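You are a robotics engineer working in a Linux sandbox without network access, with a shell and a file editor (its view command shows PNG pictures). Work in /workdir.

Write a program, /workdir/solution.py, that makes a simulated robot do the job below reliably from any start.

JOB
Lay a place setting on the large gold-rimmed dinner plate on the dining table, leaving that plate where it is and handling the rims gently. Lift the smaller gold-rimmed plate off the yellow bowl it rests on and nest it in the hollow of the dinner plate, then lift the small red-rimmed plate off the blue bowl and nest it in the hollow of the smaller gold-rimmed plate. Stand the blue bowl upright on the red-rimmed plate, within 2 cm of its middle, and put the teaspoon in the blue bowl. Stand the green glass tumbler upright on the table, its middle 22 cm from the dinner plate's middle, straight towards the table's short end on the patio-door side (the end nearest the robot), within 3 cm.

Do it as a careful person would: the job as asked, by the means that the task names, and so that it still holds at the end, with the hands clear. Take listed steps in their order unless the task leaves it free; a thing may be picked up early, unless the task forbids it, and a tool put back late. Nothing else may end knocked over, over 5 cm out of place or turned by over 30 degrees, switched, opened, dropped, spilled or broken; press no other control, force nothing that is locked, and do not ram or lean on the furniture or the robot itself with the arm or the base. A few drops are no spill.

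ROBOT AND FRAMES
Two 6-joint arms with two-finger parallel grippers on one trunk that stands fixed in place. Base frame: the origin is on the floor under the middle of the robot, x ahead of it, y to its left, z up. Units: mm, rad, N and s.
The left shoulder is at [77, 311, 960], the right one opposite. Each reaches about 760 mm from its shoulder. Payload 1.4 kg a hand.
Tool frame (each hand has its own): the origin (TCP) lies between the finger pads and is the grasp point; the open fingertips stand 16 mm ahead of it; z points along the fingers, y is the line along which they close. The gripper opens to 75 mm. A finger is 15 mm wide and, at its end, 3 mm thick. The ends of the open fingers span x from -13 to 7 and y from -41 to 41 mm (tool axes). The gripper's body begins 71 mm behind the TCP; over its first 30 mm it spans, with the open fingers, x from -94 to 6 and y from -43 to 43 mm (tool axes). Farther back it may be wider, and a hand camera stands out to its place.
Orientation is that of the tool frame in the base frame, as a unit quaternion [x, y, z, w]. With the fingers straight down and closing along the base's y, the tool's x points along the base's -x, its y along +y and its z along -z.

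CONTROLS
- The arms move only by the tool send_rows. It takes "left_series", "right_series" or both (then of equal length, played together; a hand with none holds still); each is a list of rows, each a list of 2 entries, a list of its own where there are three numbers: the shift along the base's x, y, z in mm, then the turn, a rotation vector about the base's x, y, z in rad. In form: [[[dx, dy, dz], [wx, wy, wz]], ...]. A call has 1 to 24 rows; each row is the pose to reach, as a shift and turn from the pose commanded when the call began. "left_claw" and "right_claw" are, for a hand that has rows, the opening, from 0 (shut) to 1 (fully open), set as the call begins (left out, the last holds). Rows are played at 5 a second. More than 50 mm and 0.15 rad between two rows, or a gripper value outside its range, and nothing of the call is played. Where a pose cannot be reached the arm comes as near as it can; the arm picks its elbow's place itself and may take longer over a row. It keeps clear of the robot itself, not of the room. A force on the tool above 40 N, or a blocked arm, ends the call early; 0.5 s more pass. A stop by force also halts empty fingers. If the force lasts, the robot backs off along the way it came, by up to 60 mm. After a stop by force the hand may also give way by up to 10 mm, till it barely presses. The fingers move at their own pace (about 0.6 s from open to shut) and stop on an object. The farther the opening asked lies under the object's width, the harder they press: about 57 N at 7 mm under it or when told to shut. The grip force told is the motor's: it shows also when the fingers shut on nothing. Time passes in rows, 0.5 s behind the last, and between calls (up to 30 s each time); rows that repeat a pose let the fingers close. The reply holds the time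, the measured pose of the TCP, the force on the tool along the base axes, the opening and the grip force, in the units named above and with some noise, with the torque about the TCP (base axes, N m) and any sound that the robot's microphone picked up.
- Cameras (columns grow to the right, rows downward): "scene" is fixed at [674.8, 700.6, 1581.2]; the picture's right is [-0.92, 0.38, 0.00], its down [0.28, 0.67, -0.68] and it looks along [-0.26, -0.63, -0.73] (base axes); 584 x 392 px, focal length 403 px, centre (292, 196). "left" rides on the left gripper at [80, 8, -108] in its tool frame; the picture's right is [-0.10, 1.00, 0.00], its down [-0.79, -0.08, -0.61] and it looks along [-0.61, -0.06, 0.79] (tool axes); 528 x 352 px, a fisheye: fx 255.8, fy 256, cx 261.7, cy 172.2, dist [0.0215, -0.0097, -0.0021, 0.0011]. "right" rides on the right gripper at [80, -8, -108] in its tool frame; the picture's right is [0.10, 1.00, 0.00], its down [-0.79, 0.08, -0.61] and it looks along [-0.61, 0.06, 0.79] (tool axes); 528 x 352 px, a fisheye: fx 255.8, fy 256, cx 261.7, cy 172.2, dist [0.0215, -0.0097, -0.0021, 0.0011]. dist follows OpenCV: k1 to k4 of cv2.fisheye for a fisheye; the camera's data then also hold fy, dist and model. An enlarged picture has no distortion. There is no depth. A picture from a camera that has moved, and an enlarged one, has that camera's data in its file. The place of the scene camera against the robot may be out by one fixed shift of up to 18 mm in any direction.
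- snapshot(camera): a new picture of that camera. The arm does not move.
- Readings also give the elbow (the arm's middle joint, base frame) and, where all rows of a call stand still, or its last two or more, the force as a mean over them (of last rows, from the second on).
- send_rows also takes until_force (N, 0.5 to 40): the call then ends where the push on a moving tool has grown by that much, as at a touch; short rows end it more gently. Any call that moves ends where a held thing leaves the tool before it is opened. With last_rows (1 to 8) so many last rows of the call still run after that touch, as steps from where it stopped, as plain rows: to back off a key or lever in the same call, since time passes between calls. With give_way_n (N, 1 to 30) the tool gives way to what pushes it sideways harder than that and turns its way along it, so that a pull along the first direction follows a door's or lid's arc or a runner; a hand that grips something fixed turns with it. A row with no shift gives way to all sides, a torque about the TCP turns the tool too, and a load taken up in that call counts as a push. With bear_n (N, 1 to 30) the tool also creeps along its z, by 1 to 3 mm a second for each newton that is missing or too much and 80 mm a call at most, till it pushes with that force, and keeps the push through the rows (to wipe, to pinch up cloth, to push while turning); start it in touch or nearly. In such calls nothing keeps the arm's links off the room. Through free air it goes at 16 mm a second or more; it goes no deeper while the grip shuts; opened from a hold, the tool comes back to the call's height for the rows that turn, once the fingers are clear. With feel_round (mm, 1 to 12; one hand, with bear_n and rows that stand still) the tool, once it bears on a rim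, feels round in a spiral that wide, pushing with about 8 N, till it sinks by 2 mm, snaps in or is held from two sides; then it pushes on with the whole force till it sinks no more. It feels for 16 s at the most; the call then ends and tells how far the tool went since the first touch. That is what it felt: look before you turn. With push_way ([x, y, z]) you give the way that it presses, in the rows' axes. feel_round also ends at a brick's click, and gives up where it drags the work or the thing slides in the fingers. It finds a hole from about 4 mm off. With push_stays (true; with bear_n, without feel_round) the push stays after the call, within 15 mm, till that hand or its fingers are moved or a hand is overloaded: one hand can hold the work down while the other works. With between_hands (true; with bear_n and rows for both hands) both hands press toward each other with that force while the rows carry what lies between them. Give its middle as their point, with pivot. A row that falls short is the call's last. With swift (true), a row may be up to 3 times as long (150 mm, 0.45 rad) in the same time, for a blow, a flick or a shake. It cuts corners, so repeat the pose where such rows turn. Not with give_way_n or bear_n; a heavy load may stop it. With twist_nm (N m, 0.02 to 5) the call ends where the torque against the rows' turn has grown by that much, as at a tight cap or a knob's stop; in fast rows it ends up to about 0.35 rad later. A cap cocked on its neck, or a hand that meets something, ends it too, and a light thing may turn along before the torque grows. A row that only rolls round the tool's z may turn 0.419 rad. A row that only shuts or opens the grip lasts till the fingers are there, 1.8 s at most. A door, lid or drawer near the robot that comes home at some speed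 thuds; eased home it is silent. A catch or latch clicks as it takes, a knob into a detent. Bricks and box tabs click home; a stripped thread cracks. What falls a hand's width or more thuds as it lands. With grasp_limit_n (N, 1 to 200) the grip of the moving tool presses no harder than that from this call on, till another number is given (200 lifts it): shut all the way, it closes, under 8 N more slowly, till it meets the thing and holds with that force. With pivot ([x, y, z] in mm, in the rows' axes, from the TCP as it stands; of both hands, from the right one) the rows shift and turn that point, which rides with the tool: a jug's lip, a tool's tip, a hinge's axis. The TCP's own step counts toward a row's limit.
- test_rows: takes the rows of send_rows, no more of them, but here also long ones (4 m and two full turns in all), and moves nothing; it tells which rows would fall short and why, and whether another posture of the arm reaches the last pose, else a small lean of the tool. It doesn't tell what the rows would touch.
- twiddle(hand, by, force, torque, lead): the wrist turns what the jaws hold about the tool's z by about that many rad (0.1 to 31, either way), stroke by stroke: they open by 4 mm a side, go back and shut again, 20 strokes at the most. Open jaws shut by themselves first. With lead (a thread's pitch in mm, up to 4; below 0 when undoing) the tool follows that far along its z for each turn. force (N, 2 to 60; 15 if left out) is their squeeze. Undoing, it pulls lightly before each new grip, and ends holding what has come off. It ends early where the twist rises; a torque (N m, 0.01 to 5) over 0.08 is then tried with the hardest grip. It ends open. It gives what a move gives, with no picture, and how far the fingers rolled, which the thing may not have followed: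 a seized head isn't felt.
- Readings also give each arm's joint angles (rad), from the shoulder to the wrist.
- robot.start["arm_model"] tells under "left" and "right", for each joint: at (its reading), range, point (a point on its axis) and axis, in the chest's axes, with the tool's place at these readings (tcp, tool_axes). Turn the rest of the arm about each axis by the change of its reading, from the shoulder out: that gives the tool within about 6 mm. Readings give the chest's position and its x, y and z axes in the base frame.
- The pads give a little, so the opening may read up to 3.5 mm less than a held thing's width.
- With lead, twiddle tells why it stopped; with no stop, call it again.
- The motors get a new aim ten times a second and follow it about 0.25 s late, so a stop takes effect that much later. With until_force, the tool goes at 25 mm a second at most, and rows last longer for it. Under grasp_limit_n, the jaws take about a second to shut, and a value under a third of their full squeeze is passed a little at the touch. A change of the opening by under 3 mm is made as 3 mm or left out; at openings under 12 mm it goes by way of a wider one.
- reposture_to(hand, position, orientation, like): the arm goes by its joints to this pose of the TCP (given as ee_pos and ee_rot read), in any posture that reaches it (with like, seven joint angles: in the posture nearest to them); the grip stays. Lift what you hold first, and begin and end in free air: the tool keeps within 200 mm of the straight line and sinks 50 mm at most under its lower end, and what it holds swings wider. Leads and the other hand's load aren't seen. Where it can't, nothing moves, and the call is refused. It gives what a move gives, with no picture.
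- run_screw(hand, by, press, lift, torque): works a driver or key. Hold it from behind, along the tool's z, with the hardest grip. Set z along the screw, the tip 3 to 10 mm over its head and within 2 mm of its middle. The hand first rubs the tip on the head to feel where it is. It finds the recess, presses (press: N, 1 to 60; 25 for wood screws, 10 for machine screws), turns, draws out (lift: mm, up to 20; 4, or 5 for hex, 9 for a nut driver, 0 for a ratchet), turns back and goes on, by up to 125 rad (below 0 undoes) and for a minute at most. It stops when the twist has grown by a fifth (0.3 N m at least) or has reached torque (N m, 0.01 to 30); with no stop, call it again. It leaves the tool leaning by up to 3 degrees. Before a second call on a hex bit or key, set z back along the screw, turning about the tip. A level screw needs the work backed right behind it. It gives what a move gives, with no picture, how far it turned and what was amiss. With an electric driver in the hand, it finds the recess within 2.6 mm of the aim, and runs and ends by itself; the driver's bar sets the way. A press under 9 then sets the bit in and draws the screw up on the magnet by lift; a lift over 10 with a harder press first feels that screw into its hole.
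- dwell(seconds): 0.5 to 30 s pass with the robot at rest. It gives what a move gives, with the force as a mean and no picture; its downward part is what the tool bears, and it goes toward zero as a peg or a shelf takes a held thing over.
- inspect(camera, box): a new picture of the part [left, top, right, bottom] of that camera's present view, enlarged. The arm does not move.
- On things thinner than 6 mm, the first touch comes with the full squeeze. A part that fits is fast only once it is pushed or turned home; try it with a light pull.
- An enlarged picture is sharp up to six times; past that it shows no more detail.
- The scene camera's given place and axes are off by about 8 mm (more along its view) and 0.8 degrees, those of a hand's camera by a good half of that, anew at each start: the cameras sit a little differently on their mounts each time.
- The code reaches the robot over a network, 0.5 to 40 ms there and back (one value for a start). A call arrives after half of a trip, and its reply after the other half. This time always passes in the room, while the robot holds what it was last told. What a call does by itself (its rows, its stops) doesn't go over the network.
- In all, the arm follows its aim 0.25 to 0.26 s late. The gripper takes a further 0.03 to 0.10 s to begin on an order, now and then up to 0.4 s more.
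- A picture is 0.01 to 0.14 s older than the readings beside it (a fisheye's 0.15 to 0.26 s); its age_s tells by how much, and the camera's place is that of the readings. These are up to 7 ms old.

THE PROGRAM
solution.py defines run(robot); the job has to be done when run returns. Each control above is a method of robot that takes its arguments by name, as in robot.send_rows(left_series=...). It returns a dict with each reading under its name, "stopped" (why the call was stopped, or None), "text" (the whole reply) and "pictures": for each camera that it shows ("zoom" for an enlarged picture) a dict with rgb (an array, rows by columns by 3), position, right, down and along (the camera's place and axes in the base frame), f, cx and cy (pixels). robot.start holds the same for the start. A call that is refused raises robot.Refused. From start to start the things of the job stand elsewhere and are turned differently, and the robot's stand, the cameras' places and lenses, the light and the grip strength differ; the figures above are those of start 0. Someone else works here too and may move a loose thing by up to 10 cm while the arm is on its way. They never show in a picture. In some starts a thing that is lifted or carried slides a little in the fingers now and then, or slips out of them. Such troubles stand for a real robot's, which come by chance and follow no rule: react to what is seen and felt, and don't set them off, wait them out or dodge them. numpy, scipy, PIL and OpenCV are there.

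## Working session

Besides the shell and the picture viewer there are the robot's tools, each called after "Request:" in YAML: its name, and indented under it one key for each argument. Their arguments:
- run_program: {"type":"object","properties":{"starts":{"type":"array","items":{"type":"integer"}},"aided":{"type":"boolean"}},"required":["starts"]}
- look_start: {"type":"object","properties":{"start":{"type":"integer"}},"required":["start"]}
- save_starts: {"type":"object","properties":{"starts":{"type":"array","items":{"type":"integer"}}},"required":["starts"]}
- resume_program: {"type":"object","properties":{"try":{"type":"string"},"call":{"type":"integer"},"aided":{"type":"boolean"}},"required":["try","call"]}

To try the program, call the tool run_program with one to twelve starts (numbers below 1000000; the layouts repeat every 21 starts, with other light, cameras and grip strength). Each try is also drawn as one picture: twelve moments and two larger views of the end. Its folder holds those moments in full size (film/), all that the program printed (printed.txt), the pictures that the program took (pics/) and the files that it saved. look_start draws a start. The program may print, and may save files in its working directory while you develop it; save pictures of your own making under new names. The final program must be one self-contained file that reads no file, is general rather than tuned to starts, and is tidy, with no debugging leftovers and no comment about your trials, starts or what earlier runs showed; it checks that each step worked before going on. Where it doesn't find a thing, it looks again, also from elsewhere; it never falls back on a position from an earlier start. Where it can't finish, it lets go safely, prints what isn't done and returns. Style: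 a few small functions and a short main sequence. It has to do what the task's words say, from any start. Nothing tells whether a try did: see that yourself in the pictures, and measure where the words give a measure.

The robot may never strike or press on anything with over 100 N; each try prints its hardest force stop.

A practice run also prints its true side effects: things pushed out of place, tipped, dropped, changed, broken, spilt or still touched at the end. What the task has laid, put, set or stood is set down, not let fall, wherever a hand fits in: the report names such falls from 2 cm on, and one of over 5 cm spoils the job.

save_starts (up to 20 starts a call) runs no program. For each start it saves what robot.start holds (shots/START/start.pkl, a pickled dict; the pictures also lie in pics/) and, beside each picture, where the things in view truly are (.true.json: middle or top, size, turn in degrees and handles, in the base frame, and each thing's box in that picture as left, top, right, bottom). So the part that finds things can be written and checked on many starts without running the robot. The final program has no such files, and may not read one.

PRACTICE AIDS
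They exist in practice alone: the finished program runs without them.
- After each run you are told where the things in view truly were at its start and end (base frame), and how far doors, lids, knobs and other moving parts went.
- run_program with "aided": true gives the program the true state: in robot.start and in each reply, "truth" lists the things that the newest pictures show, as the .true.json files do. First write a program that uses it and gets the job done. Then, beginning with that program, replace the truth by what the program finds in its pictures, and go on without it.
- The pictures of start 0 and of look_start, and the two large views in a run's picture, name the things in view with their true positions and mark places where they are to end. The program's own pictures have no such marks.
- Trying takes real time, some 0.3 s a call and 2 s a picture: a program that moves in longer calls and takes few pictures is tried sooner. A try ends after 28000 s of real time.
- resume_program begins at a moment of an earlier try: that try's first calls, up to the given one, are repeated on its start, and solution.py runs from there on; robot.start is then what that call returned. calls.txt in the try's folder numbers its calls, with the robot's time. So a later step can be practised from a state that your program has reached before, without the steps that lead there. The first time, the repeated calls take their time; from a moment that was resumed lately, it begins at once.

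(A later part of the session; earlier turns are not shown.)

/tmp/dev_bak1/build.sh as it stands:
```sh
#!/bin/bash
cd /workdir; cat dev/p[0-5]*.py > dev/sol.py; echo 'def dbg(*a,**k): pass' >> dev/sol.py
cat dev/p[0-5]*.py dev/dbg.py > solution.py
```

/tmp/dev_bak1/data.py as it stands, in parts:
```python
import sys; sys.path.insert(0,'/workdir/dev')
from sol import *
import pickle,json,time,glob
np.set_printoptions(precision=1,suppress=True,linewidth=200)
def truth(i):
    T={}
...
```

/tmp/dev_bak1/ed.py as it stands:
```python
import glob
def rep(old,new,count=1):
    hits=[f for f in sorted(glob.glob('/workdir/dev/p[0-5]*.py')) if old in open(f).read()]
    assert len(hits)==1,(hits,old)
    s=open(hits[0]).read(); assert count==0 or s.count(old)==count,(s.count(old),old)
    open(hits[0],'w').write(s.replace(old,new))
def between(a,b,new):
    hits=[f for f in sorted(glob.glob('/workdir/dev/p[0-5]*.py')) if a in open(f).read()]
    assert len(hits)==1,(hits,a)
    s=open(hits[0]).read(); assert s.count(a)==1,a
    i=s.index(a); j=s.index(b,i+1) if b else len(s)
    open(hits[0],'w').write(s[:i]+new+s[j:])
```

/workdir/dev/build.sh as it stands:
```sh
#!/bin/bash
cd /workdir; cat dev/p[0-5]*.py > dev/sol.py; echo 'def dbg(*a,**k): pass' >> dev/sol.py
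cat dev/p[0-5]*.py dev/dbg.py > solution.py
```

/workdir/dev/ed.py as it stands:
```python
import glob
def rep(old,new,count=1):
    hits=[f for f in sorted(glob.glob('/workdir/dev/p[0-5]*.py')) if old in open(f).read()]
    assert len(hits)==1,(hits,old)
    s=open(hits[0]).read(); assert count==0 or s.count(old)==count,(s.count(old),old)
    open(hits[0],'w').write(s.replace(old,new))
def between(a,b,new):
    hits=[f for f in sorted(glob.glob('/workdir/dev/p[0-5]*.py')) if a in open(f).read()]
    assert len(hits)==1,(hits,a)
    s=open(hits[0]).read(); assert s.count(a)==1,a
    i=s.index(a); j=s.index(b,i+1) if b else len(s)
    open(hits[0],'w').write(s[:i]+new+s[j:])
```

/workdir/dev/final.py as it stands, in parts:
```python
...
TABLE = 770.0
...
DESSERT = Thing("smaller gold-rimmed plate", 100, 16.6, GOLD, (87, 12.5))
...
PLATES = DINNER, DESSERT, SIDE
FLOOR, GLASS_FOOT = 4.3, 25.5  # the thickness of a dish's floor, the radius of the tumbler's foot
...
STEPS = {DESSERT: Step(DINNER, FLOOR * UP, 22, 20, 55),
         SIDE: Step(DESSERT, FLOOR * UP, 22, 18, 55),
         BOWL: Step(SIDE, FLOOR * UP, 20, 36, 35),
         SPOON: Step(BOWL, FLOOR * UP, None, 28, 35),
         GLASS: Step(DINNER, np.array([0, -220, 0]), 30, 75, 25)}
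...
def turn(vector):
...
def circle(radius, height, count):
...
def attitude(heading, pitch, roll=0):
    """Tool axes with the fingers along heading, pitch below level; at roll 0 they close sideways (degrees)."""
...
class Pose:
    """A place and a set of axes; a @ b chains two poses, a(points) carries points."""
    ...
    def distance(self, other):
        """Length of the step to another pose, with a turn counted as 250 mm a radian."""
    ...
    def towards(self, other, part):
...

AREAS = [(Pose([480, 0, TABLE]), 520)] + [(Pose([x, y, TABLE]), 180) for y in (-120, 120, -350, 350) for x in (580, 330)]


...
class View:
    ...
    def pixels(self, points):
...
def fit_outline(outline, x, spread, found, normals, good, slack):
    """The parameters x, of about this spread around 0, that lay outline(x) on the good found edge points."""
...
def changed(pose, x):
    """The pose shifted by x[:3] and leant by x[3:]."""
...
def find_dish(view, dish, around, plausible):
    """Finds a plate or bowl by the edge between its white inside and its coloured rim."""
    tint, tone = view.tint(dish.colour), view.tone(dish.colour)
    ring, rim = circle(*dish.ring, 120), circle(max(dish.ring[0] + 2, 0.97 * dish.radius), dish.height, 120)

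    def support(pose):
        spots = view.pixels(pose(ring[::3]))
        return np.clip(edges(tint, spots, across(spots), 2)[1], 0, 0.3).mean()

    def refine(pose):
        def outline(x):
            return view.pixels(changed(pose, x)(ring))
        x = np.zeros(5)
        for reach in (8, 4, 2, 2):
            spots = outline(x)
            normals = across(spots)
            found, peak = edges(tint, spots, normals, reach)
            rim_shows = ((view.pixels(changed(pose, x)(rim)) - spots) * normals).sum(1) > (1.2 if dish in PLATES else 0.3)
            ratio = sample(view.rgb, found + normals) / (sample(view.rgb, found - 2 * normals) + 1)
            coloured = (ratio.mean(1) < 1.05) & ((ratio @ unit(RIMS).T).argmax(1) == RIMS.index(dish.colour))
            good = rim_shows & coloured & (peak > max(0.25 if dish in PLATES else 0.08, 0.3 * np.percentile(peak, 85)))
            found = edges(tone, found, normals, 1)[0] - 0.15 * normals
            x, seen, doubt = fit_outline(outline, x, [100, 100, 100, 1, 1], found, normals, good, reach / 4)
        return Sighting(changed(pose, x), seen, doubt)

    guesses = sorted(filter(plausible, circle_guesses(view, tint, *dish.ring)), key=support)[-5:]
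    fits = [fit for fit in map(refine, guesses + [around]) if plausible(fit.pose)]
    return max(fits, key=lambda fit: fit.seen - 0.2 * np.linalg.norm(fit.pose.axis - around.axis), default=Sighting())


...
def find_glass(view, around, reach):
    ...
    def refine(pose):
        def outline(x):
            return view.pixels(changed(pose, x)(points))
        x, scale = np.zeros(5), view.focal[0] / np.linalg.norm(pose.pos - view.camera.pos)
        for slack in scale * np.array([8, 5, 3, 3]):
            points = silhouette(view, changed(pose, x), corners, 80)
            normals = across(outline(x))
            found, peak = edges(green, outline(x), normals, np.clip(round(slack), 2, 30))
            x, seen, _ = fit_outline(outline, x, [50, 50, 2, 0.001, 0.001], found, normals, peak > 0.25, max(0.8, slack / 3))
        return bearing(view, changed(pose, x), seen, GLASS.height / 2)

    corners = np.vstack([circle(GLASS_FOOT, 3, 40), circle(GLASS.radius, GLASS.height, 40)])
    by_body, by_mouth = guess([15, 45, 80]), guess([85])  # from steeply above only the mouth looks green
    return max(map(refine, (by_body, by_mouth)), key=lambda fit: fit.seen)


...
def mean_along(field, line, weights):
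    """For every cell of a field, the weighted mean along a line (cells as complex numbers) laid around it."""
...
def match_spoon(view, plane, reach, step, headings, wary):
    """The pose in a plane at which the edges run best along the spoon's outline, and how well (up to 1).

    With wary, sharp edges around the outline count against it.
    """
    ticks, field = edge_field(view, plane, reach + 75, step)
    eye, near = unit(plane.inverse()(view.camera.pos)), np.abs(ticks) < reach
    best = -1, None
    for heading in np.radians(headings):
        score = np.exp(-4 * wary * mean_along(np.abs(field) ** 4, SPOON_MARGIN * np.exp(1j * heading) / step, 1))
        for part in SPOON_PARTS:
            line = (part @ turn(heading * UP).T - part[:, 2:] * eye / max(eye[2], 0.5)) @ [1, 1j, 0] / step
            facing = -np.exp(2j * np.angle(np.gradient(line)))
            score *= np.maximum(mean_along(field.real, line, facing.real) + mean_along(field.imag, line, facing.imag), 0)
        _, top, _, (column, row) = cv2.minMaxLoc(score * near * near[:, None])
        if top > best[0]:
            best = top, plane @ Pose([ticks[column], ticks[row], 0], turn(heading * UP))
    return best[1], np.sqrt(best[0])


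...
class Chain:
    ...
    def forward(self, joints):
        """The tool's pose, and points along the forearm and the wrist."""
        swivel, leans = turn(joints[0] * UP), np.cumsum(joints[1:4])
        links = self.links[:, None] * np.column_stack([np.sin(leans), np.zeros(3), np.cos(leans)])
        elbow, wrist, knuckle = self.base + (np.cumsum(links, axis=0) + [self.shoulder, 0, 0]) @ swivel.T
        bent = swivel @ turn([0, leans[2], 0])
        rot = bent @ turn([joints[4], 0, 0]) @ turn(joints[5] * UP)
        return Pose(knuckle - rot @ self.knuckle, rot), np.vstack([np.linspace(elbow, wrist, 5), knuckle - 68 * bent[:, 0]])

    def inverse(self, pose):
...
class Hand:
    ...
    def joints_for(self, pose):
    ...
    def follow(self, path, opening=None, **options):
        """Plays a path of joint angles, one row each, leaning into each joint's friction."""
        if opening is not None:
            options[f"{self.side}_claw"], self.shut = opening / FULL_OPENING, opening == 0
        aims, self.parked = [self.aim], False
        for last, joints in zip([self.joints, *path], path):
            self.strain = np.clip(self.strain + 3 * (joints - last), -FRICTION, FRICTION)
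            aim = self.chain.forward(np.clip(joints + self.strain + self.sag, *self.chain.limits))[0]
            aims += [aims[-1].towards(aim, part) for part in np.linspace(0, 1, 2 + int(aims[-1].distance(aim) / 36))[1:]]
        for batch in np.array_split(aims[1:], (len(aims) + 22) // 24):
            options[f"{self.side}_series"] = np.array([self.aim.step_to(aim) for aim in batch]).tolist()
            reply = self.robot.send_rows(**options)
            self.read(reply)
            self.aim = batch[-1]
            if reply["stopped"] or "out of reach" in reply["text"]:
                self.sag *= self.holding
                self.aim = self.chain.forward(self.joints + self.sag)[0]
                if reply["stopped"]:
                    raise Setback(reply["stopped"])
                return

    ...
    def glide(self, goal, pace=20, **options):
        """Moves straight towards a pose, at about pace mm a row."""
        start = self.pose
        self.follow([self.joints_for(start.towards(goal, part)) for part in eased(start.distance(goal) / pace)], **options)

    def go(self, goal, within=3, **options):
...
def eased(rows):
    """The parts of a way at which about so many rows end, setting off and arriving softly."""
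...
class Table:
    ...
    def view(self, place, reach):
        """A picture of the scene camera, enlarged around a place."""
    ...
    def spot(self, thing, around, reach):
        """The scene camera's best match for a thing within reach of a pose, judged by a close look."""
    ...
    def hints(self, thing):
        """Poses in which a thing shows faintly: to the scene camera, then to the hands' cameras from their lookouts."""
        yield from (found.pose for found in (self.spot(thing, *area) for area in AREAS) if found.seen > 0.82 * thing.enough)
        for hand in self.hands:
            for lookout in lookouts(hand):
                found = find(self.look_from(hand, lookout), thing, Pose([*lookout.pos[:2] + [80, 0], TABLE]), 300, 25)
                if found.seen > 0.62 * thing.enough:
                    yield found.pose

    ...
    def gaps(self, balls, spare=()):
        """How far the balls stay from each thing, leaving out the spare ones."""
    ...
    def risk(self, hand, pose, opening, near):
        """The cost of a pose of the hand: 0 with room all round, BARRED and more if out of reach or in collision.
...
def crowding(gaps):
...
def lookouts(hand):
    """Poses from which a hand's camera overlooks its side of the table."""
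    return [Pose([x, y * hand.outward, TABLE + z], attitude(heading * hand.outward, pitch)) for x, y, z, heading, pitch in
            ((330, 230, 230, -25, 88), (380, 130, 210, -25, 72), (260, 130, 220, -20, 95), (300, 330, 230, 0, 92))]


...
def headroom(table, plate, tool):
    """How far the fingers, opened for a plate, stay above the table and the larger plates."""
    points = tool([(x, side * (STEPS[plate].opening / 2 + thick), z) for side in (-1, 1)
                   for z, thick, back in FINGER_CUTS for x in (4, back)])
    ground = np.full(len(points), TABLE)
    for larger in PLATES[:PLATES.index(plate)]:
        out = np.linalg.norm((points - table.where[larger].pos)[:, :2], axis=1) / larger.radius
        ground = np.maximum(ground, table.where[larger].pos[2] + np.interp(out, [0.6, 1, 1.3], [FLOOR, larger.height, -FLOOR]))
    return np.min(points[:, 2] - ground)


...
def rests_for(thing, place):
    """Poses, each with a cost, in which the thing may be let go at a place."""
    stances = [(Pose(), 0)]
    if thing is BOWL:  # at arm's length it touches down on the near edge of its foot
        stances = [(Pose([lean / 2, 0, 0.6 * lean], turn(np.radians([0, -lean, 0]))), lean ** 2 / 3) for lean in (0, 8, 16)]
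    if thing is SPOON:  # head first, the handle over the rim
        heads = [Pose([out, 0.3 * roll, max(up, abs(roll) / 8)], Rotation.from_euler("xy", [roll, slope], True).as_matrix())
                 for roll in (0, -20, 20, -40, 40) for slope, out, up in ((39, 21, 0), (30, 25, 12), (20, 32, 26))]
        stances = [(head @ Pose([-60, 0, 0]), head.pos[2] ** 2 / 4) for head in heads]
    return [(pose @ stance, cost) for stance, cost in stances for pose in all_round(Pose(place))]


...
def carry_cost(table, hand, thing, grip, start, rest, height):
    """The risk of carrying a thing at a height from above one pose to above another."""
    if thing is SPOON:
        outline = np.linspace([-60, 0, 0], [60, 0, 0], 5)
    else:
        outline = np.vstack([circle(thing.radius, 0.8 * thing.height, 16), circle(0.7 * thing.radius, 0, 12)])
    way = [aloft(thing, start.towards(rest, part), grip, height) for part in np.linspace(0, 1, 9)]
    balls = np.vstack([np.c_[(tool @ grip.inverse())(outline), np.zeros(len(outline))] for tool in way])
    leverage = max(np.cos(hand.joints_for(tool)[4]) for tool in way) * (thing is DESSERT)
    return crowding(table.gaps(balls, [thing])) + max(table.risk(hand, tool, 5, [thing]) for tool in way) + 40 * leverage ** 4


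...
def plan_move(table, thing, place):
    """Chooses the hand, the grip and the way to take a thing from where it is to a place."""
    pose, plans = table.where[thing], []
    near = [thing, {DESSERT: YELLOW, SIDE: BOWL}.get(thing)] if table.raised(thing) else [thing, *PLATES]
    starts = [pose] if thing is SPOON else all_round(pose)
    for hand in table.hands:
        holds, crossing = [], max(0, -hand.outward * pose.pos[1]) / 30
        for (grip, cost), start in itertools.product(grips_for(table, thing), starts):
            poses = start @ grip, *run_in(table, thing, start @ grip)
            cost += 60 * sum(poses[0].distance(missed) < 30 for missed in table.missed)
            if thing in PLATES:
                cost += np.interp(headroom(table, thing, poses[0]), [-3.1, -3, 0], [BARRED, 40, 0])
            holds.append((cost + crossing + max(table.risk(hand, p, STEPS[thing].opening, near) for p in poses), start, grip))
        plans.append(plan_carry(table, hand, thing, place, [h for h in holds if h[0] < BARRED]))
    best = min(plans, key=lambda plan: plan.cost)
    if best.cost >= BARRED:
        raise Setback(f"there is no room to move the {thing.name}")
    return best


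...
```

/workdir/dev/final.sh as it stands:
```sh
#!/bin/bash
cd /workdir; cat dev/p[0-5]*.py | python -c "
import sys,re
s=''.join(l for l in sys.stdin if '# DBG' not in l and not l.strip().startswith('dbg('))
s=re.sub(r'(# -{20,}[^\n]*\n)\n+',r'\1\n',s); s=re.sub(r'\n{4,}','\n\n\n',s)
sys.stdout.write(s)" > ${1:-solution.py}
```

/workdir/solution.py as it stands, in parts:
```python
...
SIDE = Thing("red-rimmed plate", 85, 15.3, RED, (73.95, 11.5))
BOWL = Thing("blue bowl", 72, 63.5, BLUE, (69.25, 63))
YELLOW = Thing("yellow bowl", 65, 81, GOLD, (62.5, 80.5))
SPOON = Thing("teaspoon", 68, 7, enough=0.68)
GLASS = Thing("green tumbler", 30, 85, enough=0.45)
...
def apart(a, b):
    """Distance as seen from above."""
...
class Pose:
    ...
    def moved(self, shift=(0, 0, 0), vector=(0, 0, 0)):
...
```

```bash
cd /workdir/dev && python - <<'E'
from ed import *
rep('''AREAS = [(Pose([480, 0, TABLE]), 520)] + [(Pose([x, y, TABLE]), 180) for y in (-120, 120, -350, 350) for x in (580, 330)]
''','''# Where to search, and how far around: the whole working area, then its parts.
AREAS = [(Pose([480, 0, TABLE]), 520)]
AREAS += [(Pose([x, y, TABLE]), 180) for y in (-120, 120, -350, 350) for x in (580, 330)]
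''')
rep('''            rim_shows = ((view.pixels(changed(pose, x)(rim)) - spots) * normals).sum(1) > (1.2 if dish in PLATES else 0.3)
''','''            rim_shows = ((view.pixels(changed(pose, x)(rim)) - spots) * normals).sum(1) > least_width
''')
rep('max(0.25 if dish in PLATES else 0.08, 0.3','max(least_rise, 0.3')
rep('''dish.height, 120)

''','''dish.height, 120)
    least_width, least_rise = (1.2, 0.25) if dish in PLATES else (0.3, 0.08)

''')
rep('''            x, seen, _ = fit_outline(outline, x, [50, 50, 2, 0.001, 0.001], found, normals, peak > 0.25, max(0.8, slack / 3))
''','''            x, seen, _ = fit_outline(outline, x, upright, found, normals, peak > 0.25, max(0.8, slack / 3))
''')
rep('''    corners = np.vstack([circle(GLASS_FOOT''','''    upright = [50, 50, 2, 0.001, 0.001]  # it may shift on the table, but hardly rise or lean
    corners = np.vstack([circle(GLASS_FOOT''')
rep('''            score *= np.maximum(mean_along(field.real, line, facing.real) + mean_along(field.imag, line, facing.imag), 0)
''','''            agreement = mean_along(field.real, line, facing.real) + mean_along(field.imag, line, facing.imag)
            score *= np.maximum(agreement, 0)
''')
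rep('''        return Pose(knuckle - rot @ self.knuckle, rot), np.vstack([np.linspace(elbow, wrist, 5), knuckle - 68 * bent[:, 0]])
''','''        points = np.vstack([np.linspace(elbow, wrist, 5), knuckle - 68 * bent[:, 0]])
        return Pose(knuckle - rot @ self.knuckle, rot), points
''')
rep('''            aims += [aims[-1].towards(aim, part) for part in np.linspace(0, 1, 2 + int(aims[-1].distance(aim) / 36))[1:]]
''','''            rows = 1 + int(aims[-1].distance(aim) / 36)
            aims += [aims[-1].towards(aim, row / rows) for row in range(1, rows + 1)]
''')
rep('''        self.follow([self.joints_for(start.towards(goal, part)) for part in eased(start.distance(goal) / pace)], **options)
''','''        way = [start.towards(goal, part) for part in eased(start.distance(goal) / pace)]
        self.follow([self.joints_for(pose) for pose in way], **options)
''')
rep('''        yield from (found.pose for found in (self.spot(thing, *area) for area in AREAS) if found.seen > 0.82 * thing.enough)
''','''        for area in AREAS:
            found = self.spot(thing, *area)
            if found.seen > 0.82 * thing.enough:
                yield found.pose
''')
between('''    return [Pose([x, y * hand.outward, TABLE + z]''',None,'''    spots = (330, 230, 230, -25, 88), (380, 130, 210, -25, 72), (260, 130, 220, -20, 95), (300, 330, 230, 0, 92)
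    return [Pose([x, y * hand.outward, TABLE + z], attitude(heading * hand.outward, pitch))
            for x, y, z, heading, pitch in spots]


''')
rep('''        out = np.linalg.norm((points - table.where[larger].pos)[:, :2], axis=1) / larger.radius
        ground = np.maximum(ground, table.where[larger].pos[2] + np.interp(out, [0.6, 1, 1.3], [FLOOR, larger.height, -FLOOR]))
''','''        foot = table.where[larger].pos
        out = np.linalg.norm((points - foot)[:, :2], axis=1) / larger.radius
        ground = np.maximum(ground, foot[2] + np.interp(out, [0.6, 1, 1.3], [FLOOR, larger.height, -FLOOR]))
''')
rep('''turn(np.radians([0, -lean, 0]))), lean ** 2 / 3) for lean in (0, 8, 16)]''','''turn(np.radians([0, -lean, 0]))), lean ** 2 / 3)
                   for lean in (0, 8, 16)]''')
rep('''        heads = [Pose([out, 0.3 * roll, max(up, abs(roll) / 8)], Rotation.from_euler("xy", [roll, slope], True).as_matrix())
''','''        heads = [Pose([out, 0.3 * roll, max(up, abs(roll) / 8)],
                      Rotation.from_euler("xy", [roll, slope], degrees=True).as_matrix())
''')
rep('''    leverage = max(np.cos(hand.joints_for(tool)[4]) for tool in way) * (thing is DESSERT)
    return crowding(table.gaps(balls, [thing])) + max(table.risk(hand, tool, 5, [thing]) for tool in way) + 40 * leverage ** 4
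''','''    cost = crowding(table.gaps(balls, [thing])) + max(table.risk(hand, tool, 5, [thing]) for tool in way)
    if thing is DESSERT:  # the heaviest load makes a straight wrist sag
        cost += 40 * max(np.cos(hand.joints_for(tool)[4]) for tool in way) ** 4
    return cost
''')
rep('''            holds.append((cost + crossing + max(table.risk(hand, p, STEPS[thing].opening, near) for p in poses), start, grip))
''','''            cost += crossing + max(table.risk(hand, p, STEPS[thing].opening, near) for p in poses)
            holds.append((cost, start, grip))
''')
E
bash final.sh dev/final.py; bash build.sh; awk 'length>120{print FNR": "$0}' final.py; python -c "import final"; wc -l final.py
```

```text
1211 final.py
```

Request:
run_program:
  starts: [170,171,172,173,174,175,176,177,178,179,180,181]

```text
start 170: the program ran to its end; ended at 304 s after 214 calls; force stops 0; side effects: none; picture: runs/028_start170/film.png
truly, at the start (base frame, mm): gold rimmed dessert plate middle [530.0, 220.0, 859.0], turned -180.0 degrees; gold rimmed dinner plate middle [582.0, -58.0, 781.0], turned 180.0 degrees; holiday side plate middle [530.0, -309.0, 834.0], turned -180.0 degrees; blue cereal bowl middle [530.0, -310.0, 802.0], turned -180.0 degrees; green juice tumbler middle [286.0, -63.0, 813.0], turned 25.0 degrees; teaspoon middle [345.0, 115.0, 773.0], turned 100.0 degrees; yellow latte bowl middle [530.0, 220.0, 810.0], turned -180.0 degrees; pewter centerpiece dish middle [520.0, 650.0, 810.0], turned -180.0 degrees; red ceramic tree middle [830.0, 250.0, 880.0], turned -180.0 degrees
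truly, at the end (base frame, mm): gold rimmed dessert plate middle [577.0, -56.0, 782.0], turned 160.0 degrees; gold rimmed dinner plate middle [581.0, -58.0, 781.0], turned 180.0 degrees; holiday side plate middle [576.0, -57.0, 785.0], turned -169.0 degrees; blue cereal bowl middle [573.0, -56.0, 813.0], turned -174.0 degrees; green juice tumbler middle [583.0, -278.0, 813.0], turned 22.0 degrees; teaspoon middle [583.0, -74.0, 821.0], turned 121.0 degrees; yellow latte bowl middle [530.0, 220.0, 810.0], turned 180.0 degrees; pewter centerpiece dish middle [520.0, 650.0, 810.0], turned -180.0 degrees
The place is laid.

start 171: the program ran to its end; ended at 295 s after 210 calls; force stops 0; side effects: none; picture: runs/028_start171/film.png
truly, at the start (base frame, mm): gold rimmed dessert plate middle [480.0, 270.0, 859.0], turned -180.0 degrees; gold rimmed dinner plate middle [443.0, 7.0, 781.0], turned 180.0 degrees; holiday side plate middle [480.0, -259.0, 834.0], turned -180.0 degrees; blue cereal bowl middle [480.0, -260.0, 802.0], turned -180.0 degrees; green juice tumbler middle [238.0, -247.0, 813.0], turned -3.0 degrees; teaspoon middle [265.0, 261.0, 773.0], turned 102.0 degrees; pewter centerpiece dish middle [470.0, 700.0, 810.0], turned -180.0 degrees; yellow latte bowl middle [480.0, 270.0, 810.0], turned -180.0 degrees
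truly, at the end (base frame, mm): gold rimmed dessert plate middle [440.0, 6.0, 782.0], turned 158.0 degrees; gold rimmed dinner plate middle [443.0, 7.0, 781.0], turned 180.0 degrees; holiday side plate middle [438.0, 4.0, 785.0], turned -178.0 degrees; blue cereal bowl middle [439.0, 5.0, 813.0], turned -163.0 degrees; green juice tumbler middle [447.0, -212.0, 813.0], turned -2.0 degrees; teaspoon middle [433.0, -15.0, 821.0], turned 79.0 degrees; yellow latte bowl middle [480.0, 270.0, 810.0], turned 180.0 degrees
The place is laid.

start 172: the program ran to its end; ended at 305 s after 228 calls; force stops 0; side effects: none; picture: runs/028_start172/film.png
truly, at the start (base frame, mm): gold rimmed dessert plate middle [530.0, 220.0, 859.0], turned -180.0 degrees; gold rimmed dinner plate middle [523.0, -80.0, 781.0], turned 180.0 degrees; holiday side plate middle [530.0, -309.0, 834.0], turned -180.0 degrees; blue cereal bowl middle [530.0, -310.0, 802.0], turned -180.0 degrees; green juice tumbler middle [306.0, -137.0, 813.0], turned -107.0 degrees; teaspoon middle [303.0, 49.0, 773.0], turned -68.0 degrees; yellow latte bowl middle [530.0, 220.0, 810.0], turned -180.0 degrees; pewter centerpiece dish middle [520.0, 650.0, 810.0], turned -180.0 degrees; red ceramic tree middle [830.0, 250.0, 880.0], turned -180.0 degrees
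truly, at the end (base frame, mm): gold rimmed dessert plate middle [521.0, -81.0, 782.0], turned 141.0 degrees; gold rimmed dinner plate middle [523.0, -80.0, 781.0], turned 180.0 degrees; holiday side plate middle [521.0, -82.0, 785.0], turned -161.0 degrees; blue cereal bowl middle [520.0, -84.0, 813.0], turned -179.0 degrees; green juice tumbler middle [524.0, -293.0, 813.0], turned -107.0 degrees; teaspoon middle [527.0, -62.0, 821.0], turned -91.0 degrees; yellow latte bowl middle [530.0, 220.0, 810.0], turned -180.0 degrees; pewter centerpiece dish middle [520.0, 650.0, 810.0], turned -180.0 degrees
The place is laid.

start 173: the program ran to its end; ended at 390 s after 230 calls; force stops 0; side effects: none; picture: runs/028_start173/film.png
truly, at the start (base frame, mm): gold rimmed dessert plate middle [530.0, 320.0, 859.0], turned -180.0 degrees; gold rimmed dinner plate middle [495.0, 97.0, 781.0], turned 180.0 degrees; holiday side plate middle [530.0, -209.0, 834.0], turned -180.0 degrees; blue cereal bowl middle [530.0, -210.0, 802.0], turned -180.0 degrees; green juice tumbler middle [308.0, 48.0, 813.0], turned -21.0 degrees; teaspoon middle [368.0, 315.0, 773.0], turned 99.0 degrees; pewter centerpiece dish middle [520.0, 750.0, 810.0], turned -180.0 degrees; yellow latte bowl middle [530.0, 320.0, 810.0], turned -180.0 degrees
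truly, at the end (base frame, mm): gold rimmed dessert plate middle [493.0, 94.0, 782.0], turned 162.0 degrees; gold rimmed dinner plate middle [495.0, 97.0, 781.0], turned -180.0 degrees; holiday side plate middle [489.0, 96.0, 785.0], turned -164.0 degrees; blue cereal bowl middle [487.0, 98.0, 813.0], turned 179.0 degrees; green juice tumbler middle [497.0, -122.0, 813.0], turned -22.0 degrees; teaspoon middle [485.0, 76.0, 820.0], turned 89.0 degrees
The place is laid.

start 174: the program ran to its end; ended at 287 s after 210 calls; force stops 0; side effects: none; picture: runs/028_start174/film.png
truly, at the start (base frame, mm): gold rimmed dessert plate middle [480.0, 220.0, 859.0], turned -180.0 degrees; gold rimmed dinner plate middle [449.0, -75.0, 781.0], turned 180.0 degrees; holiday side plate middle [480.0, -309.0, 834.0], turned -180.0 degrees; blue cereal bowl middle [480.0, -310.0, 802.0], turned -180.0 degrees; green juice tumbler middle [341.0, -295.0, 813.0], turned 16.0 degrees; teaspoon middle [282.0, 172.0, 773.0], turned -114.0 degrees; yellow latte bowl middle [480.0, 220.0, 810.0], turned -180.0 degrees; pewter centerpiece dish middle [470.0, 650.0, 810.0], turned -180.0 degrees; red ceramic tree middle [780.0, 250.0, 880.0], turned -180.0 degrees
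truly, at the end (base frame, mm): gold rimmed dessert plate middle [448.0, -76.0, 782.0], turned 148.0 degrees; gold rimmed dinner plate middle [449.0, -75.0, 781.0], turned -180.0 degrees; holiday side plate middle [448.0, -76.0, 785.0], turned -150.0 degrees; blue cereal bowl middle [448.0, -76.0, 813.0], turned -174.0 degrees; green juice tumbler middle [451.0, -295.0, 813.0], turned 16.0 degrees; teaspoon middle [468.0, -79.0, 821.0], turned 171.0 degrees; yellow latte bowl middle [480.0, 220.0, 810.0], turned 180.0 degrees; pewter centerpiece dish middle [470.0, 650.0, 810.0], turned -180.0 degrees
The place is laid.

start 175: the program ran to its end; ended at 350 s after 245 calls; force stops 0; side effects: none; picture: runs/028_start175/film.png
truly, at the start (base frame, mm): gold rimmed dessert plate middle [580.0, 270.0, 859.0], turned -180.0 degrees; gold rimmed dinner plate middle [613.0, -15.0, 781.0], turned 180.0 degrees; holiday side plate middle [580.0, -259.0, 834.0], turned -180.0 degrees; blue cereal bowl middle [580.0, -260.0, 802.0], turned -180.0 degrees; green juice tumbler middle [435.0, -218.0, 813.0], turned -80.0 degrees; teaspoon middle [390.0, 257.0, 773.0], turned -155.0 degrees; yellow latte bowl middle [580.0, 270.0, 810.0], turned -180.0 degrees; pewter centerpiece dish middle [570.0, 700.0, 810.0], turned -180.0 degrees
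truly, at the end (base frame, mm): gold rimmed dessert plate middle [611.0, -16.0, 782.0], turned 160.0 degrees; gold rimmed dinner plate middle [613.0, -15.0, 781.0], turned 180.0 degrees; holiday side plate middle [613.0, -13.0, 785.0], turned 171.0 degrees; blue cereal bowl middle [609.0, -17.0, 813.0], turned 179.0 degrees; green juice tumbler middle [614.0, -234.0, 813.0], turned -80.0 degrees; teaspoon middle [627.0, -27.0, 821.0], turned 149.0 degrees; yellow latte bowl middle [580.0, 270.0, 810.0], turned 180.0 degrees
The place is laid.

start 176: the program ran to its end; ended at 298 s after 212 calls; force stops 0; side effects: none; picture: runs/028_start176/film.png
truly, at the start (base frame, mm): gold rimmed dessert plate middle [530.0, 270.0, 859.0], turned -180.0 degrees; gold rimmed dinner plate middle [544.0, -14.0, 781.0], turned 180.0 degrees; holiday side plate middle [530.0, -259.0, 834.0], turned -180.0 degrees; blue cereal bowl middle [530.0, -260.0, 802.0], turned -180.0 degrees; green juice tumbler middle [349.0, -168.0, 813.0], turned 118.0 degrees; teaspoon middle [379.0, 226.0, 773.0], turned -123.0 degrees; yellow latte bowl middle [530.0, 270.0, 810.0], turned -180.0 degrees; pewter centerpiece dish middle [520.0, 700.0, 810.0], turned -180.0 degrees; red ceramic tree middle [830.0, 300.0, 880.0], turned -180.0 degrees
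truly, at the end (base frame, mm): gold rimmed dessert plate middle [543.0, -13.0, 782.0], turned 150.0 degrees; gold rimmed dinner plate middle [544.0, -14.0, 781.0], turned -180.0 degrees; holiday side plate middle [544.0, -13.0, 785.0], turned -142.0 degrees; blue cereal bowl middle [542.0, -16.0, 813.0], turned 178.0 degrees; green juice tumbler middle [546.0, -229.0, 813.0], turned 117.0 degrees; teaspoon middle [562.0, -9.0, 821.0], turned -161.0 degrees; yellow latte bowl middle [530.0, 270.0, 810.0], turned 180.0 degrees
The place is laid.

start 177: the program ran to its end; ended at 331 s after 230 calls; force stops 0; side effects: none; picture: runs/028_start177/film.png
truly, at the start (base frame, mm): gold rimmed dessert plate middle [530.0, 320.0, 859.0], turned -180.0 degrees; gold rimmed dinner plate middle [602.0, 65.0, 781.0], turned 180.0 degrees; holiday side plate middle [530.0, -209.0, 834.0], turned -180.0 degrees; blue cereal bowl middle [530.0, -210.0, 802.0], turned -180.0 degrees; green juice tumbler middle [291.0, -156.0, 813.0], turned 178.0 degrees; teaspoon middle [301.0, 320.0, 773.0], turned 120.0 degrees; pewter centerpiece dish middle [520.0, 750.0, 810.0], turned -180.0 degrees; yellow latte bowl middle [530.0, 320.0, 810.0], turned -180.0 degrees
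truly, at the end (base frame, mm): gold rimmed dessert plate middle [600.0, 64.0, 782.0], turned 158.0 degrees; gold rimmed dinner plate middle [602.0, 65.0, 781.0], turned 180.0 degrees; holiday side plate middle [601.0, 63.0, 785.0], turned 175.0 degrees; blue cereal bowl middle [601.0, 63.0, 813.0], turned 177.0 degrees; green juice tumbler middle [604.0, -153.0, 813.0], turned 174.0 degrees; teaspoon middle [619.0, 48.0, 821.0], turned 130.0 degrees; yellow latte bowl middle [530.0, 320.0, 810.0], turned 180.0 degrees
Setback with the blue bowl: stopped in row 7 (right hand): the held thing left the tool; the commanded pose is now the measured one
The place is laid.

start 178: the program ran to its end; ended at 298 s after 203 calls; force stops 0; side effects: none; picture: runs/028_start178/film.png
truly, at the start (base frame, mm): gold rimmed dessert plate middle [530.0, 220.0, 859.0], turned -180.0 degrees; gold rimmed dinner plate middle [520.0, -9.0, 781.0], turned 180.0 degrees; holiday side plate middle [530.0, -309.0, 834.0], turned -180.0 degrees; blue cereal bowl middle [530.0, -310.0, 802.0], turned -180.0 degrees; green juice tumbler middle [393.0, -239.0, 813.0], turned -11.0 degrees; teaspoon middle [322.0, 2.0, 773.0], turned 119.0 degrees; yellow latte bowl middle [530.0, 220.0, 810.0], turned -180.0 degrees; pewter centerpiece dish middle [520.0, 650.0, 810.0], turned -180.0 degrees; red ceramic tree middle [830.0, 250.0, 880.0], turned -180.0 degrees
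truly, at the end (base frame, mm): gold rimmed dessert plate middle [519.0, -7.0, 782.0], turned 159.0 degrees; gold rimmed dinner plate middle [520.0, -9.0, 781.0], turned -180.0 degrees; holiday side plate middle [520.0, -8.0, 785.0], turned -180.0 degrees; blue cereal bowl middle [520.0, -8.0, 813.0], turned 179.0 degrees; green juice tumbler middle [522.0, -228.0, 813.0], turned -11.0 degrees; teaspoon middle [541.0, -14.0, 821.0], turned 151.0 degrees; yellow latte bowl middle [530.0, 220.0, 810.0], turned 180.0 degrees; pewter centerpiece dish middle [520.0, 650.0, 810.0], turned -180.0 degrees
The place is laid.

start 179: the program ran to its end; ended at 319 s after 226 calls; force stops 0; side effects: none; picture: runs/028_start179/film.png
truly, at the start (base frame, mm): gold rimmed dessert plate middle [480.0, 270.0, 859.0], turned -180.0 degrees; gold rimmed dinner plate middle [465.0, -24.0, 781.0], turned 180.0 degrees; holiday side plate middle [480.0, -259.0, 834.0], turned -180.0 degrees; blue cereal bowl middle [480.0, -260.0, 802.0], turned -180.0 degrees; green juice tumbler middle [273.0, -225.0, 813.0], turned -106.0 degrees; teaspoon middle [285.0, 280.0, 773.0], turned -97.0 degrees; yellow latte bowl middle [480.0, 270.0, 810.0], turned -180.0 degrees; red ceramic tree middle [780.0, 300.0, 880.0], turned -180.0 degrees; pewter centerpiece dish middle [470.0, 700.0, 810.0], turned -180.0 degrees
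truly, at the end (base frame, mm): gold rimmed dessert plate middle [464.0, -22.0, 782.0], turned 158.0 degrees; gold rimmed dinner plate middle [465.0, -24.0, 781.0], turned -180.0 degrees; holiday side plate middle [465.0, -23.0, 785.0], turned -168.0 degrees; blue cereal bowl middle [465.0, -24.0, 813.0], turned -158.0 degrees; green juice tumbler middle [465.0, -239.0, 813.0], turned -106.0 degrees; teaspoon middle [486.0, -27.0, 821.0], turned 178.0 degrees; yellow latte bowl middle [480.0, 270.0, 810.0], turned -180.0 degrees
The place is laid.

start 180: the program ran to its end; ended at 281 s after 201 calls; force stops 0; side effects: none; picture: runs/028_start180/film.png
truly, at the start (base frame, mm): gold rimmed dessert plate middle [530.0, 220.0, 859.0], turned -180.0 degrees; gold rimmed dinner plate middle [457.0, -8.0, 781.0], turned 180.0 degrees; holiday side plate middle [530.0, -309.0, 834.0], turned -180.0 degrees; blue cereal bowl middle [530.0, -310.0, 802.0], turned -180.0 degrees; green juice tumbler middle [391.0, -269.0, 813.0], turned -59.0 degrees; teaspoon middle [335.0, 237.0, 773.0], turned 174.0 degrees; yellow latte bowl middle [530.0, 220.0, 810.0], turned -180.0 degrees; pewter centerpiece dish middle [520.0, 650.0, 810.0], turned -180.0 degrees; red ceramic tree middle [830.0, 250.0, 880.0], turned -180.0 degrees
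truly, at the end (base frame, mm): gold rimmed dessert plate middle [456.0, -7.0, 782.0], turned 159.0 degrees; gold rimmed dinner plate middle [457.0, -8.0, 781.0], turned -180.0 degrees; holiday side plate middle [456.0, -8.0, 785.0], turned -179.0 degrees; blue cereal bowl middle [456.0, -11.0, 813.0], turned -176.0 degrees; green juice tumbler middle [458.0, -226.0, 813.0], turned -59.0 degrees; teaspoon middle [477.0, -13.0, 821.0], turned 170.0 degrees; yellow latte bowl middle [530.0, 220.0, 810.0], turned 180.0 degrees; pewter centerpiece dish middle [520.0, 650.0, 810.0], turned -180.0 degrees
The place is laid.

start 181: the program ran to its end; ended at 300 s after 209 calls; force stops 0; side effects: none; picture: runs/028_start181/film.png
truly, at the start (base frame, mm): gold rimmed dessert plate middle [530.0, 320.0, 859.0], turned -180.0 degrees; gold rimmed dinner plate middle [525.0, 56.0, 781.0], turned 180.0 degrees; holiday side plate middle [530.0, -209.0, 834.0], turned -180.0 degrees; blue cereal bowl middle [530.0, -210.0, 802.0], turned -180.0 degrees; green juice tumbler middle [312.0, -79.0, 813.0], turned -96.0 degrees; teaspoon middle [316.0, 204.0, 773.0], turned -72.0 degrees; pewter centerpiece dish middle [520.0, 750.0, 810.0], turned -180.0 degrees; yellow latte bowl middle [530.0, 320.0, 810.0], turned -180.0 degrees
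truly, at the end (base frame, mm): gold rimmed dessert plate middle [524.0, 56.0, 782.0], turned 148.0 degrees; gold rimmed dinner plate middle [525.0, 56.0, 781.0], turned -180.0 degrees; holiday side plate middle [525.0, 56.0, 785.0], turned -178.0 degrees; blue cereal bowl middle [525.0, 56.0, 813.0], turned -178.0 degrees; green juice tumbler middle [527.0, -163.0, 813.0], turned -96.0 degrees; teaspoon middle [538.0, 73.0, 821.0], turned -112.0 degrees; yellow latte bowl middle [530.0, 320.0, 810.0], turned -180.0 degrees
The place is laid.
```

```bash
cd /workdir && mkdir -p bak/v028 && cp dev/p[0-5]*.py bak/v028/ && cat > dev/moved.py <<'E'

_plan_move, _done = plan_move, set()
def plan_move(table, thing, place):
    if thing not in _done:
        _done.add(thing)
        g = np.random.default_rng(int(abs(table.scene.camera.pos[0]) * 100) + len(_done))
        mate = {DESSERT: YELLOW, SIDE: BOWL}.get(thing)
        for _ in range(200):
            a = g.uniform(0, 6.283); d = g.uniform(25, 100) * np.array([np.cos(a), np.sin(a), 0]); p = table.where[thing].pos + d
            if p[0] > 250 and all(apart(p, q.pos) > thing.radius + t.radius + 5 for t, q in table.where.items() if t not in (thing, mate)):
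                for t in (thing, mate):
                    if t: table.where[t] = table.where[t].moved(d)
                print('fake', thing.name, d); break
    return _plan_move(table, thing, place)
E
cat dev/p[0-5]*.py dev/dbg.py dev/moved.py > solution.py; cd dev; sed -n 1,40p t30.py | head -50
```

```text
from data import *
class Fake:
    start=pickle.load(open(f'/workdir/shots/0/start.pkl','rb'))
def layout(i):
    g=np.random.default_rng(i); X=g.choice([480,530,530,580]); Y=g.choice([220,270,320]); u=g.uniform
    while 1:
        W={YELLOW:[X,Y,770],DESSERT:[X,Y,851],BOWL:[X,Y-530,770],SIDE:[X,Y-530,826],PLATTER:[X-10,Y+430,770],DINNER:[min(X+u(-40,85),620),Y-u(220,305),770],
           GLASS:[X-u(135,250),Y-u(270,530),770],SPOON:[X-u(150,235),Y-u(-20,225),770]}
        if min(apart(W[GLASS],W[DINNER])-180,apart(W[SPOON],W[DINNER])-195,apart(W[SPOON],W[GLASS])-120,apart(W[GLASS],W[BOWL])-138)>0: break
    return {t:Pose(p,turn(u(-3.14,3.14)*UP*(t is SPOON))) for t,p in W.items()}
def one(i):
    tb=Table(Fake); tb.where=layout(i); o=[]
    for k,th in enumerate(STEPS):
        place=place_for(tb,th)
        if str(k) in sys.argv[1]:
            try: p=plan_move(tb,th,place); o.append((int(p.cost),int(p.rest([60,0,0])[2]-place[2])) if th is SPOON else int(p.cost))
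            except Setback: o.append('NONE')
        tb.where[th]=Pose(place)
    return f'{i}:'+','.join(map(str,o)).replace(' ','')
if __name__=='__main__':
    import multiprocessing as mp
    with mp.Pool() as P: print(*P.map(one,eval(sys.argv[2])))
```

Request:
run_program:
  starts: [170,174,176,181]
  aided: true

```text
start 170: the program ran to its end; ended at 384 s after 308 calls; force stops 0; side effects: none; picture: runs/029_start170/film.png
truly, at the start (base frame, mm): gold rimmed dessert plate middle [530.0, 220.0, 859.0], turned -180.0 degrees; gold rimmed dinner plate middle [582.0, -58.0, 781.0], turned 180.0 degrees; holiday side plate middle [530.0, -309.0, 834.0], turned -180.0 degrees; blue cereal bowl middle [530.0, -310.0, 802.0], turned -180.0 degrees; green juice tumbler middle [286.0, -63.0, 813.0], turned 25.0 degrees; teaspoon middle [345.0, 115.0, 773.0], turned 100.0 degrees; yellow latte bowl middle [530.0, 220.0, 810.0], turned -180.0 degrees; pewter centerpiece dish middle [520.0, 650.0, 810.0], turned -180.0 degrees; red ceramic tree middle [830.0, 250.0, 880.0], turned -180.0 degrees
truly, at the end (base frame, mm): gold rimmed dessert plate middle [580.0, -57.0, 782.0], turned 159.0 degrees; gold rimmed dinner plate middle [582.0, -58.0, 781.0], turned 180.0 degrees; holiday side plate middle [582.0, -58.0, 785.0], turned -180.0 degrees; blue cereal bowl middle [582.0, -57.0, 813.0], turned -173.0 degrees; green juice tumbler middle [578.0, -277.0, 813.0], turned 20.0 degrees; teaspoon middle [596.0, -73.0, 820.0], turned 132.0 degrees; yellow latte bowl middle [530.0, 220.0, 810.0], turned 179.0 degrees; pewter centerpiece dish middle [520.0, 650.0, 810.0], turned -180.0 degrees
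fake smaller gold-rimmed plate [18.7 43.9  0. ]
fake red-rimmed plate [-70.8  26.2   0. ]
fake blue bowl [ 15.6 -77.3   0. ]
fake teaspoon [-26.4  19.9   0. ]
fake green tumbler [-16.7  31.7   0. ]
The place is laid.

start 174: the program ran to its end; ended at 392 s after 319 calls; force stops 0; side effects: none; picture: runs/029_start174/film.png
truly, at the start (base frame, mm): gold rimmed dessert plate middle [480.0, 220.0, 859.0], turned -180.0 degrees; gold rimmed dinner plate middle [449.0, -75.0, 781.0], turned 180.0 degrees; holiday side plate middle [480.0, -309.0, 834.0], turned -180.0 degrees; blue cereal bowl middle [480.0, -310.0, 802.0], turned -180.0 degrees; green juice tumbler middle [341.0, -295.0, 813.0], turned 16.0 degrees; teaspoon middle [282.0, 172.0, 773.0], turned -114.0 degrees; yellow latte bowl middle [480.0, 220.0, 810.0], turned -180.0 degrees; pewter centerpiece dish middle [470.0, 650.0, 810.0], turned -180.0 degrees; red ceramic tree middle [780.0, 250.0, 880.0], turned -180.0 degrees
truly, at the end (base frame, mm): gold rimmed dessert plate middle [447.0, -76.0, 782.0], turned 149.0 degrees; gold rimmed dinner plate middle [449.0, -75.0, 781.0], turned -180.0 degrees; holiday side plate middle [446.0, -75.0, 785.0], turned -151.0 degrees; blue cereal bowl middle [447.0, -73.0, 813.0], turned -178.0 degrees; green juice tumbler middle [451.0, -297.0, 813.0], turned 28.0 degrees; teaspoon middle [469.0, -69.0, 821.0], turned -151.0 degrees; yellow latte bowl middle [480.0, 220.0, 810.0], turned 179.0 degrees; pewter centerpiece dish middle [470.0, 650.0, 810.0], turned -180.0 degrees
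fake smaller gold-rimmed plate [-20.1  16.4   0. ]
fake red-rimmed plate [ 40.6 -24.3   0. ]
fake blue bowl [37.  40.4  0. ]
fake teaspoon [-18.1  49.1   0. ]
fake green tumbler [-17.2  60.    0. ]
The place is laid.

start 176: the program ran to its end; ended at 391 s after 309 calls; force stops 0; side effects: none; picture: runs/029_start176/film.png
truly, at the start (base frame, mm): gold rimmed dessert plate middle [530.0, 270.0, 859.0], turned -180.0 degrees; gold rimmed dinner plate middle [544.0, -14.0, 781.0], turned 180.0 degrees; holiday side plate middle [530.0, -259.0, 834.0], turned -180.0 degrees; blue cereal bowl middle [530.0, -260.0, 802.0], turned -180.0 degrees; green juice tumbler middle [349.0, -168.0, 813.0], turned 118.0 degrees; teaspoon middle [379.0, 226.0, 773.0], turned -123.0 degrees; yellow latte bowl middle [530.0, 270.0, 810.0], turned -180.0 degrees; pewter centerpiece dish middle [520.0, 700.0, 810.0], turned -180.0 degrees; red ceramic tree middle [830.0, 300.0, 880.0], turned -180.0 degrees
truly, at the end (base frame, mm): gold rimmed dessert plate middle [543.0, -13.0, 782.0], turned 149.0 degrees; gold rimmed dinner plate middle [544.0, -14.0, 781.0], turned -180.0 degrees; holiday side plate middle [544.0, -12.0, 785.0], turned -140.0 degrees; blue cereal bowl middle [543.0, -14.0, 813.0], turned 178.0 degrees; green juice tumbler middle [551.0, -229.0, 813.0], turned 115.0 degrees; teaspoon middle [563.0, -6.0, 821.0], turned -160.0 degrees; yellow latte bowl middle [530.0, 270.0, 810.0], turned 180.0 degrees
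fake smaller gold-rimmed plate [ 8.  46.7  0. ]
fake red-rimmed plate [-66.5  21.8   0. ]
fake blue bowl [-52.  -33.6   0. ]
fake teaspoon [ 9.1 25.3  0. ]
fake green tumbler [-40.6  24.8   0. ]
The place is laid.

start 181: the program ran to its end; ended at 401 s after 314 calls; force stops 0; side effects: none; picture: runs/029_start181/film.png
truly, at the start (base frame, mm): gold rimmed dessert plate middle [530.0, 320.0, 859.0], turned -180.0 degrees; gold rimmed dinner plate middle [525.0, 56.0, 781.0], turned 180.0 degrees; holiday side plate middle [530.0, -209.0, 834.0], turned -180.0 degrees; blue cereal bowl middle [530.0, -210.0, 802.0], turned -180.0 degrees; green juice tumbler middle [312.0, -79.0, 813.0], turned -96.0 degrees; teaspoon middle [316.0, 204.0, 773.0], turned -72.0 degrees; pewter centerpiece dish middle [520.0, 750.0, 810.0], turned -180.0 degrees; yellow latte bowl middle [530.0, 320.0, 810.0], turned -180.0 degrees
truly, at the end (base frame, mm): gold rimmed dessert plate middle [525.0, 55.0, 782.0], turned 148.0 degrees; gold rimmed dinner plate middle [525.0, 56.0, 781.0], turned -180.0 degrees; holiday side plate middle [528.0, 56.0, 785.0], turned -178.0 degrees; blue cereal bowl middle [530.0, 57.0, 813.0], turned 178.0 degrees; green juice tumbler middle [526.0, -158.0, 813.0], turned -96.0 degrees; teaspoon middle [541.0, 75.0, 821.0], turned -111.0 degrees; yellow latte bowl middle [530.0, 320.0, 810.0], turned -180.0 degrees
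fake smaller gold-rimmed plate [-29.5 -11.    0. ]
fake red-rimmed plate [ 23.6 -37.    0. ]
fake blue bowl [31.9 -0.1  0. ]
fake teaspoon [-24.1 -22.3   0. ]
fake green tumbler [ 18.2 -66.1   0. ]
The place is laid.
```

```bash
cd /workdir && cat > dev/blind.py <<'E'

_find, _run2 = find, run
def run(robot):
    global find
    mode = int(abs(robot.start['pictures']['scene']['position'][0]) * 10) % 2
    print('mode', mode)
    def find(view, thing, around, reach, doubt):
        found = _find(view, thing, around, reach, doubt)
        if mode == 0 and thing is SPOON: return found._replace(seen=0.2)
        if mode == 1 and thing is GLASS and view.camera.pos[2] > 1300: return found._replace(seen=0.1)
        return found
    _run2(robot)
E
cat dev/p[0-5]*.py dev/dbg.py dev/blind.py > solution.py; python - <<'E'
import json
for s in range(170,182): print(s,int(abs(json.load(open(f'/workdir/runs/028_start{s}/pics/000_scene.json'))['position'][0])*10)%2,end='; ')
E
cd dev; timeout 570 python t30.py 01234 'range(100,160)'
```

```text
170 1; 171 1; 172 0; 173 0; 174 1; 175 1; 176 1; 177 1; 178 1; 179 1; 180 1; 181 0; 100:7,7,26,(44,2),5 101:21,15,5,(64,0),4 102:9,13,5,(49,0),3 103:6,7,5,(49,2),3 104:30,25,11,(20,0),3 105:10,7,22,(82,5),5 106:7,9,5,(16,0),3 107:9,8,5,(21,0),3 108:40,10,5,(40,0),3 109:12,17,5,(55,0),3 110:31,16,5,(86,12),4 111:18,14,5,(48,0),5 112:75,46,5,(59,0),5 113:9,18,5,(44,2),3 114:23,9,5,(35,2),3 115:10,7,5,(50,2),6 116:8,8,5,(76,2),3 117:20,15,5,(48,0),3 118:11,16,26,(82,5),5 119:9,10,5,(58,5),3 120:11,14,5,(53,2),3 121:16,16,5,(47,0),3 122:19,6,5,(47,0),6 123:22,14,5,(18,0),3 124:16,9,11,(54,5),5 125:39,32,5,(43,2),5 126:6,7,5,(55,5),5 127:6,6,5,(55,0),3 128:6,8,5,(49,0),3 129:9,8,5,(47,0),3 130:7,9,5,(55,0),3 131:44,37,5,(22,2),5 132:7,8,5,(86,5),5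 133:9,14,5,(18,0),3 134:11,10,18,(44,0),5 135:18,16,5,(83,5),3 136:11,8,5,(48,0),3 137:22,15,5,(21,0),3 138:6,8,5,(74,5),3 139:6,6,5,(28,0),3 140:18,15,5,(59,2),3 141:12,7,28,(61,5),5 142:10,17,5,(28,0),3 143:9,8,7,(56,0),5 144:45,31,9,(24,2),6 145:7,10,5,(41,0),3 146:7,9,8,(61,2),5 147:7,13,5,(45,0),3 148:26,9,5,(82,0),3 149:9,12,5,(44,0),3 150:9,11,5,(82,2),5 151:20,16,5,(31,2),3 152:8,10,5,(25,2),3 153:16,7,5,(50,2),3 154:6,9,5,(46,0),3 155:17,7,5,(139,12),3 156:6,6,5,(49,0),5 157:28,26,5,(42,0),3 158:7,9,5,(26,2),3 159:7,9,26,(82,5),5
```

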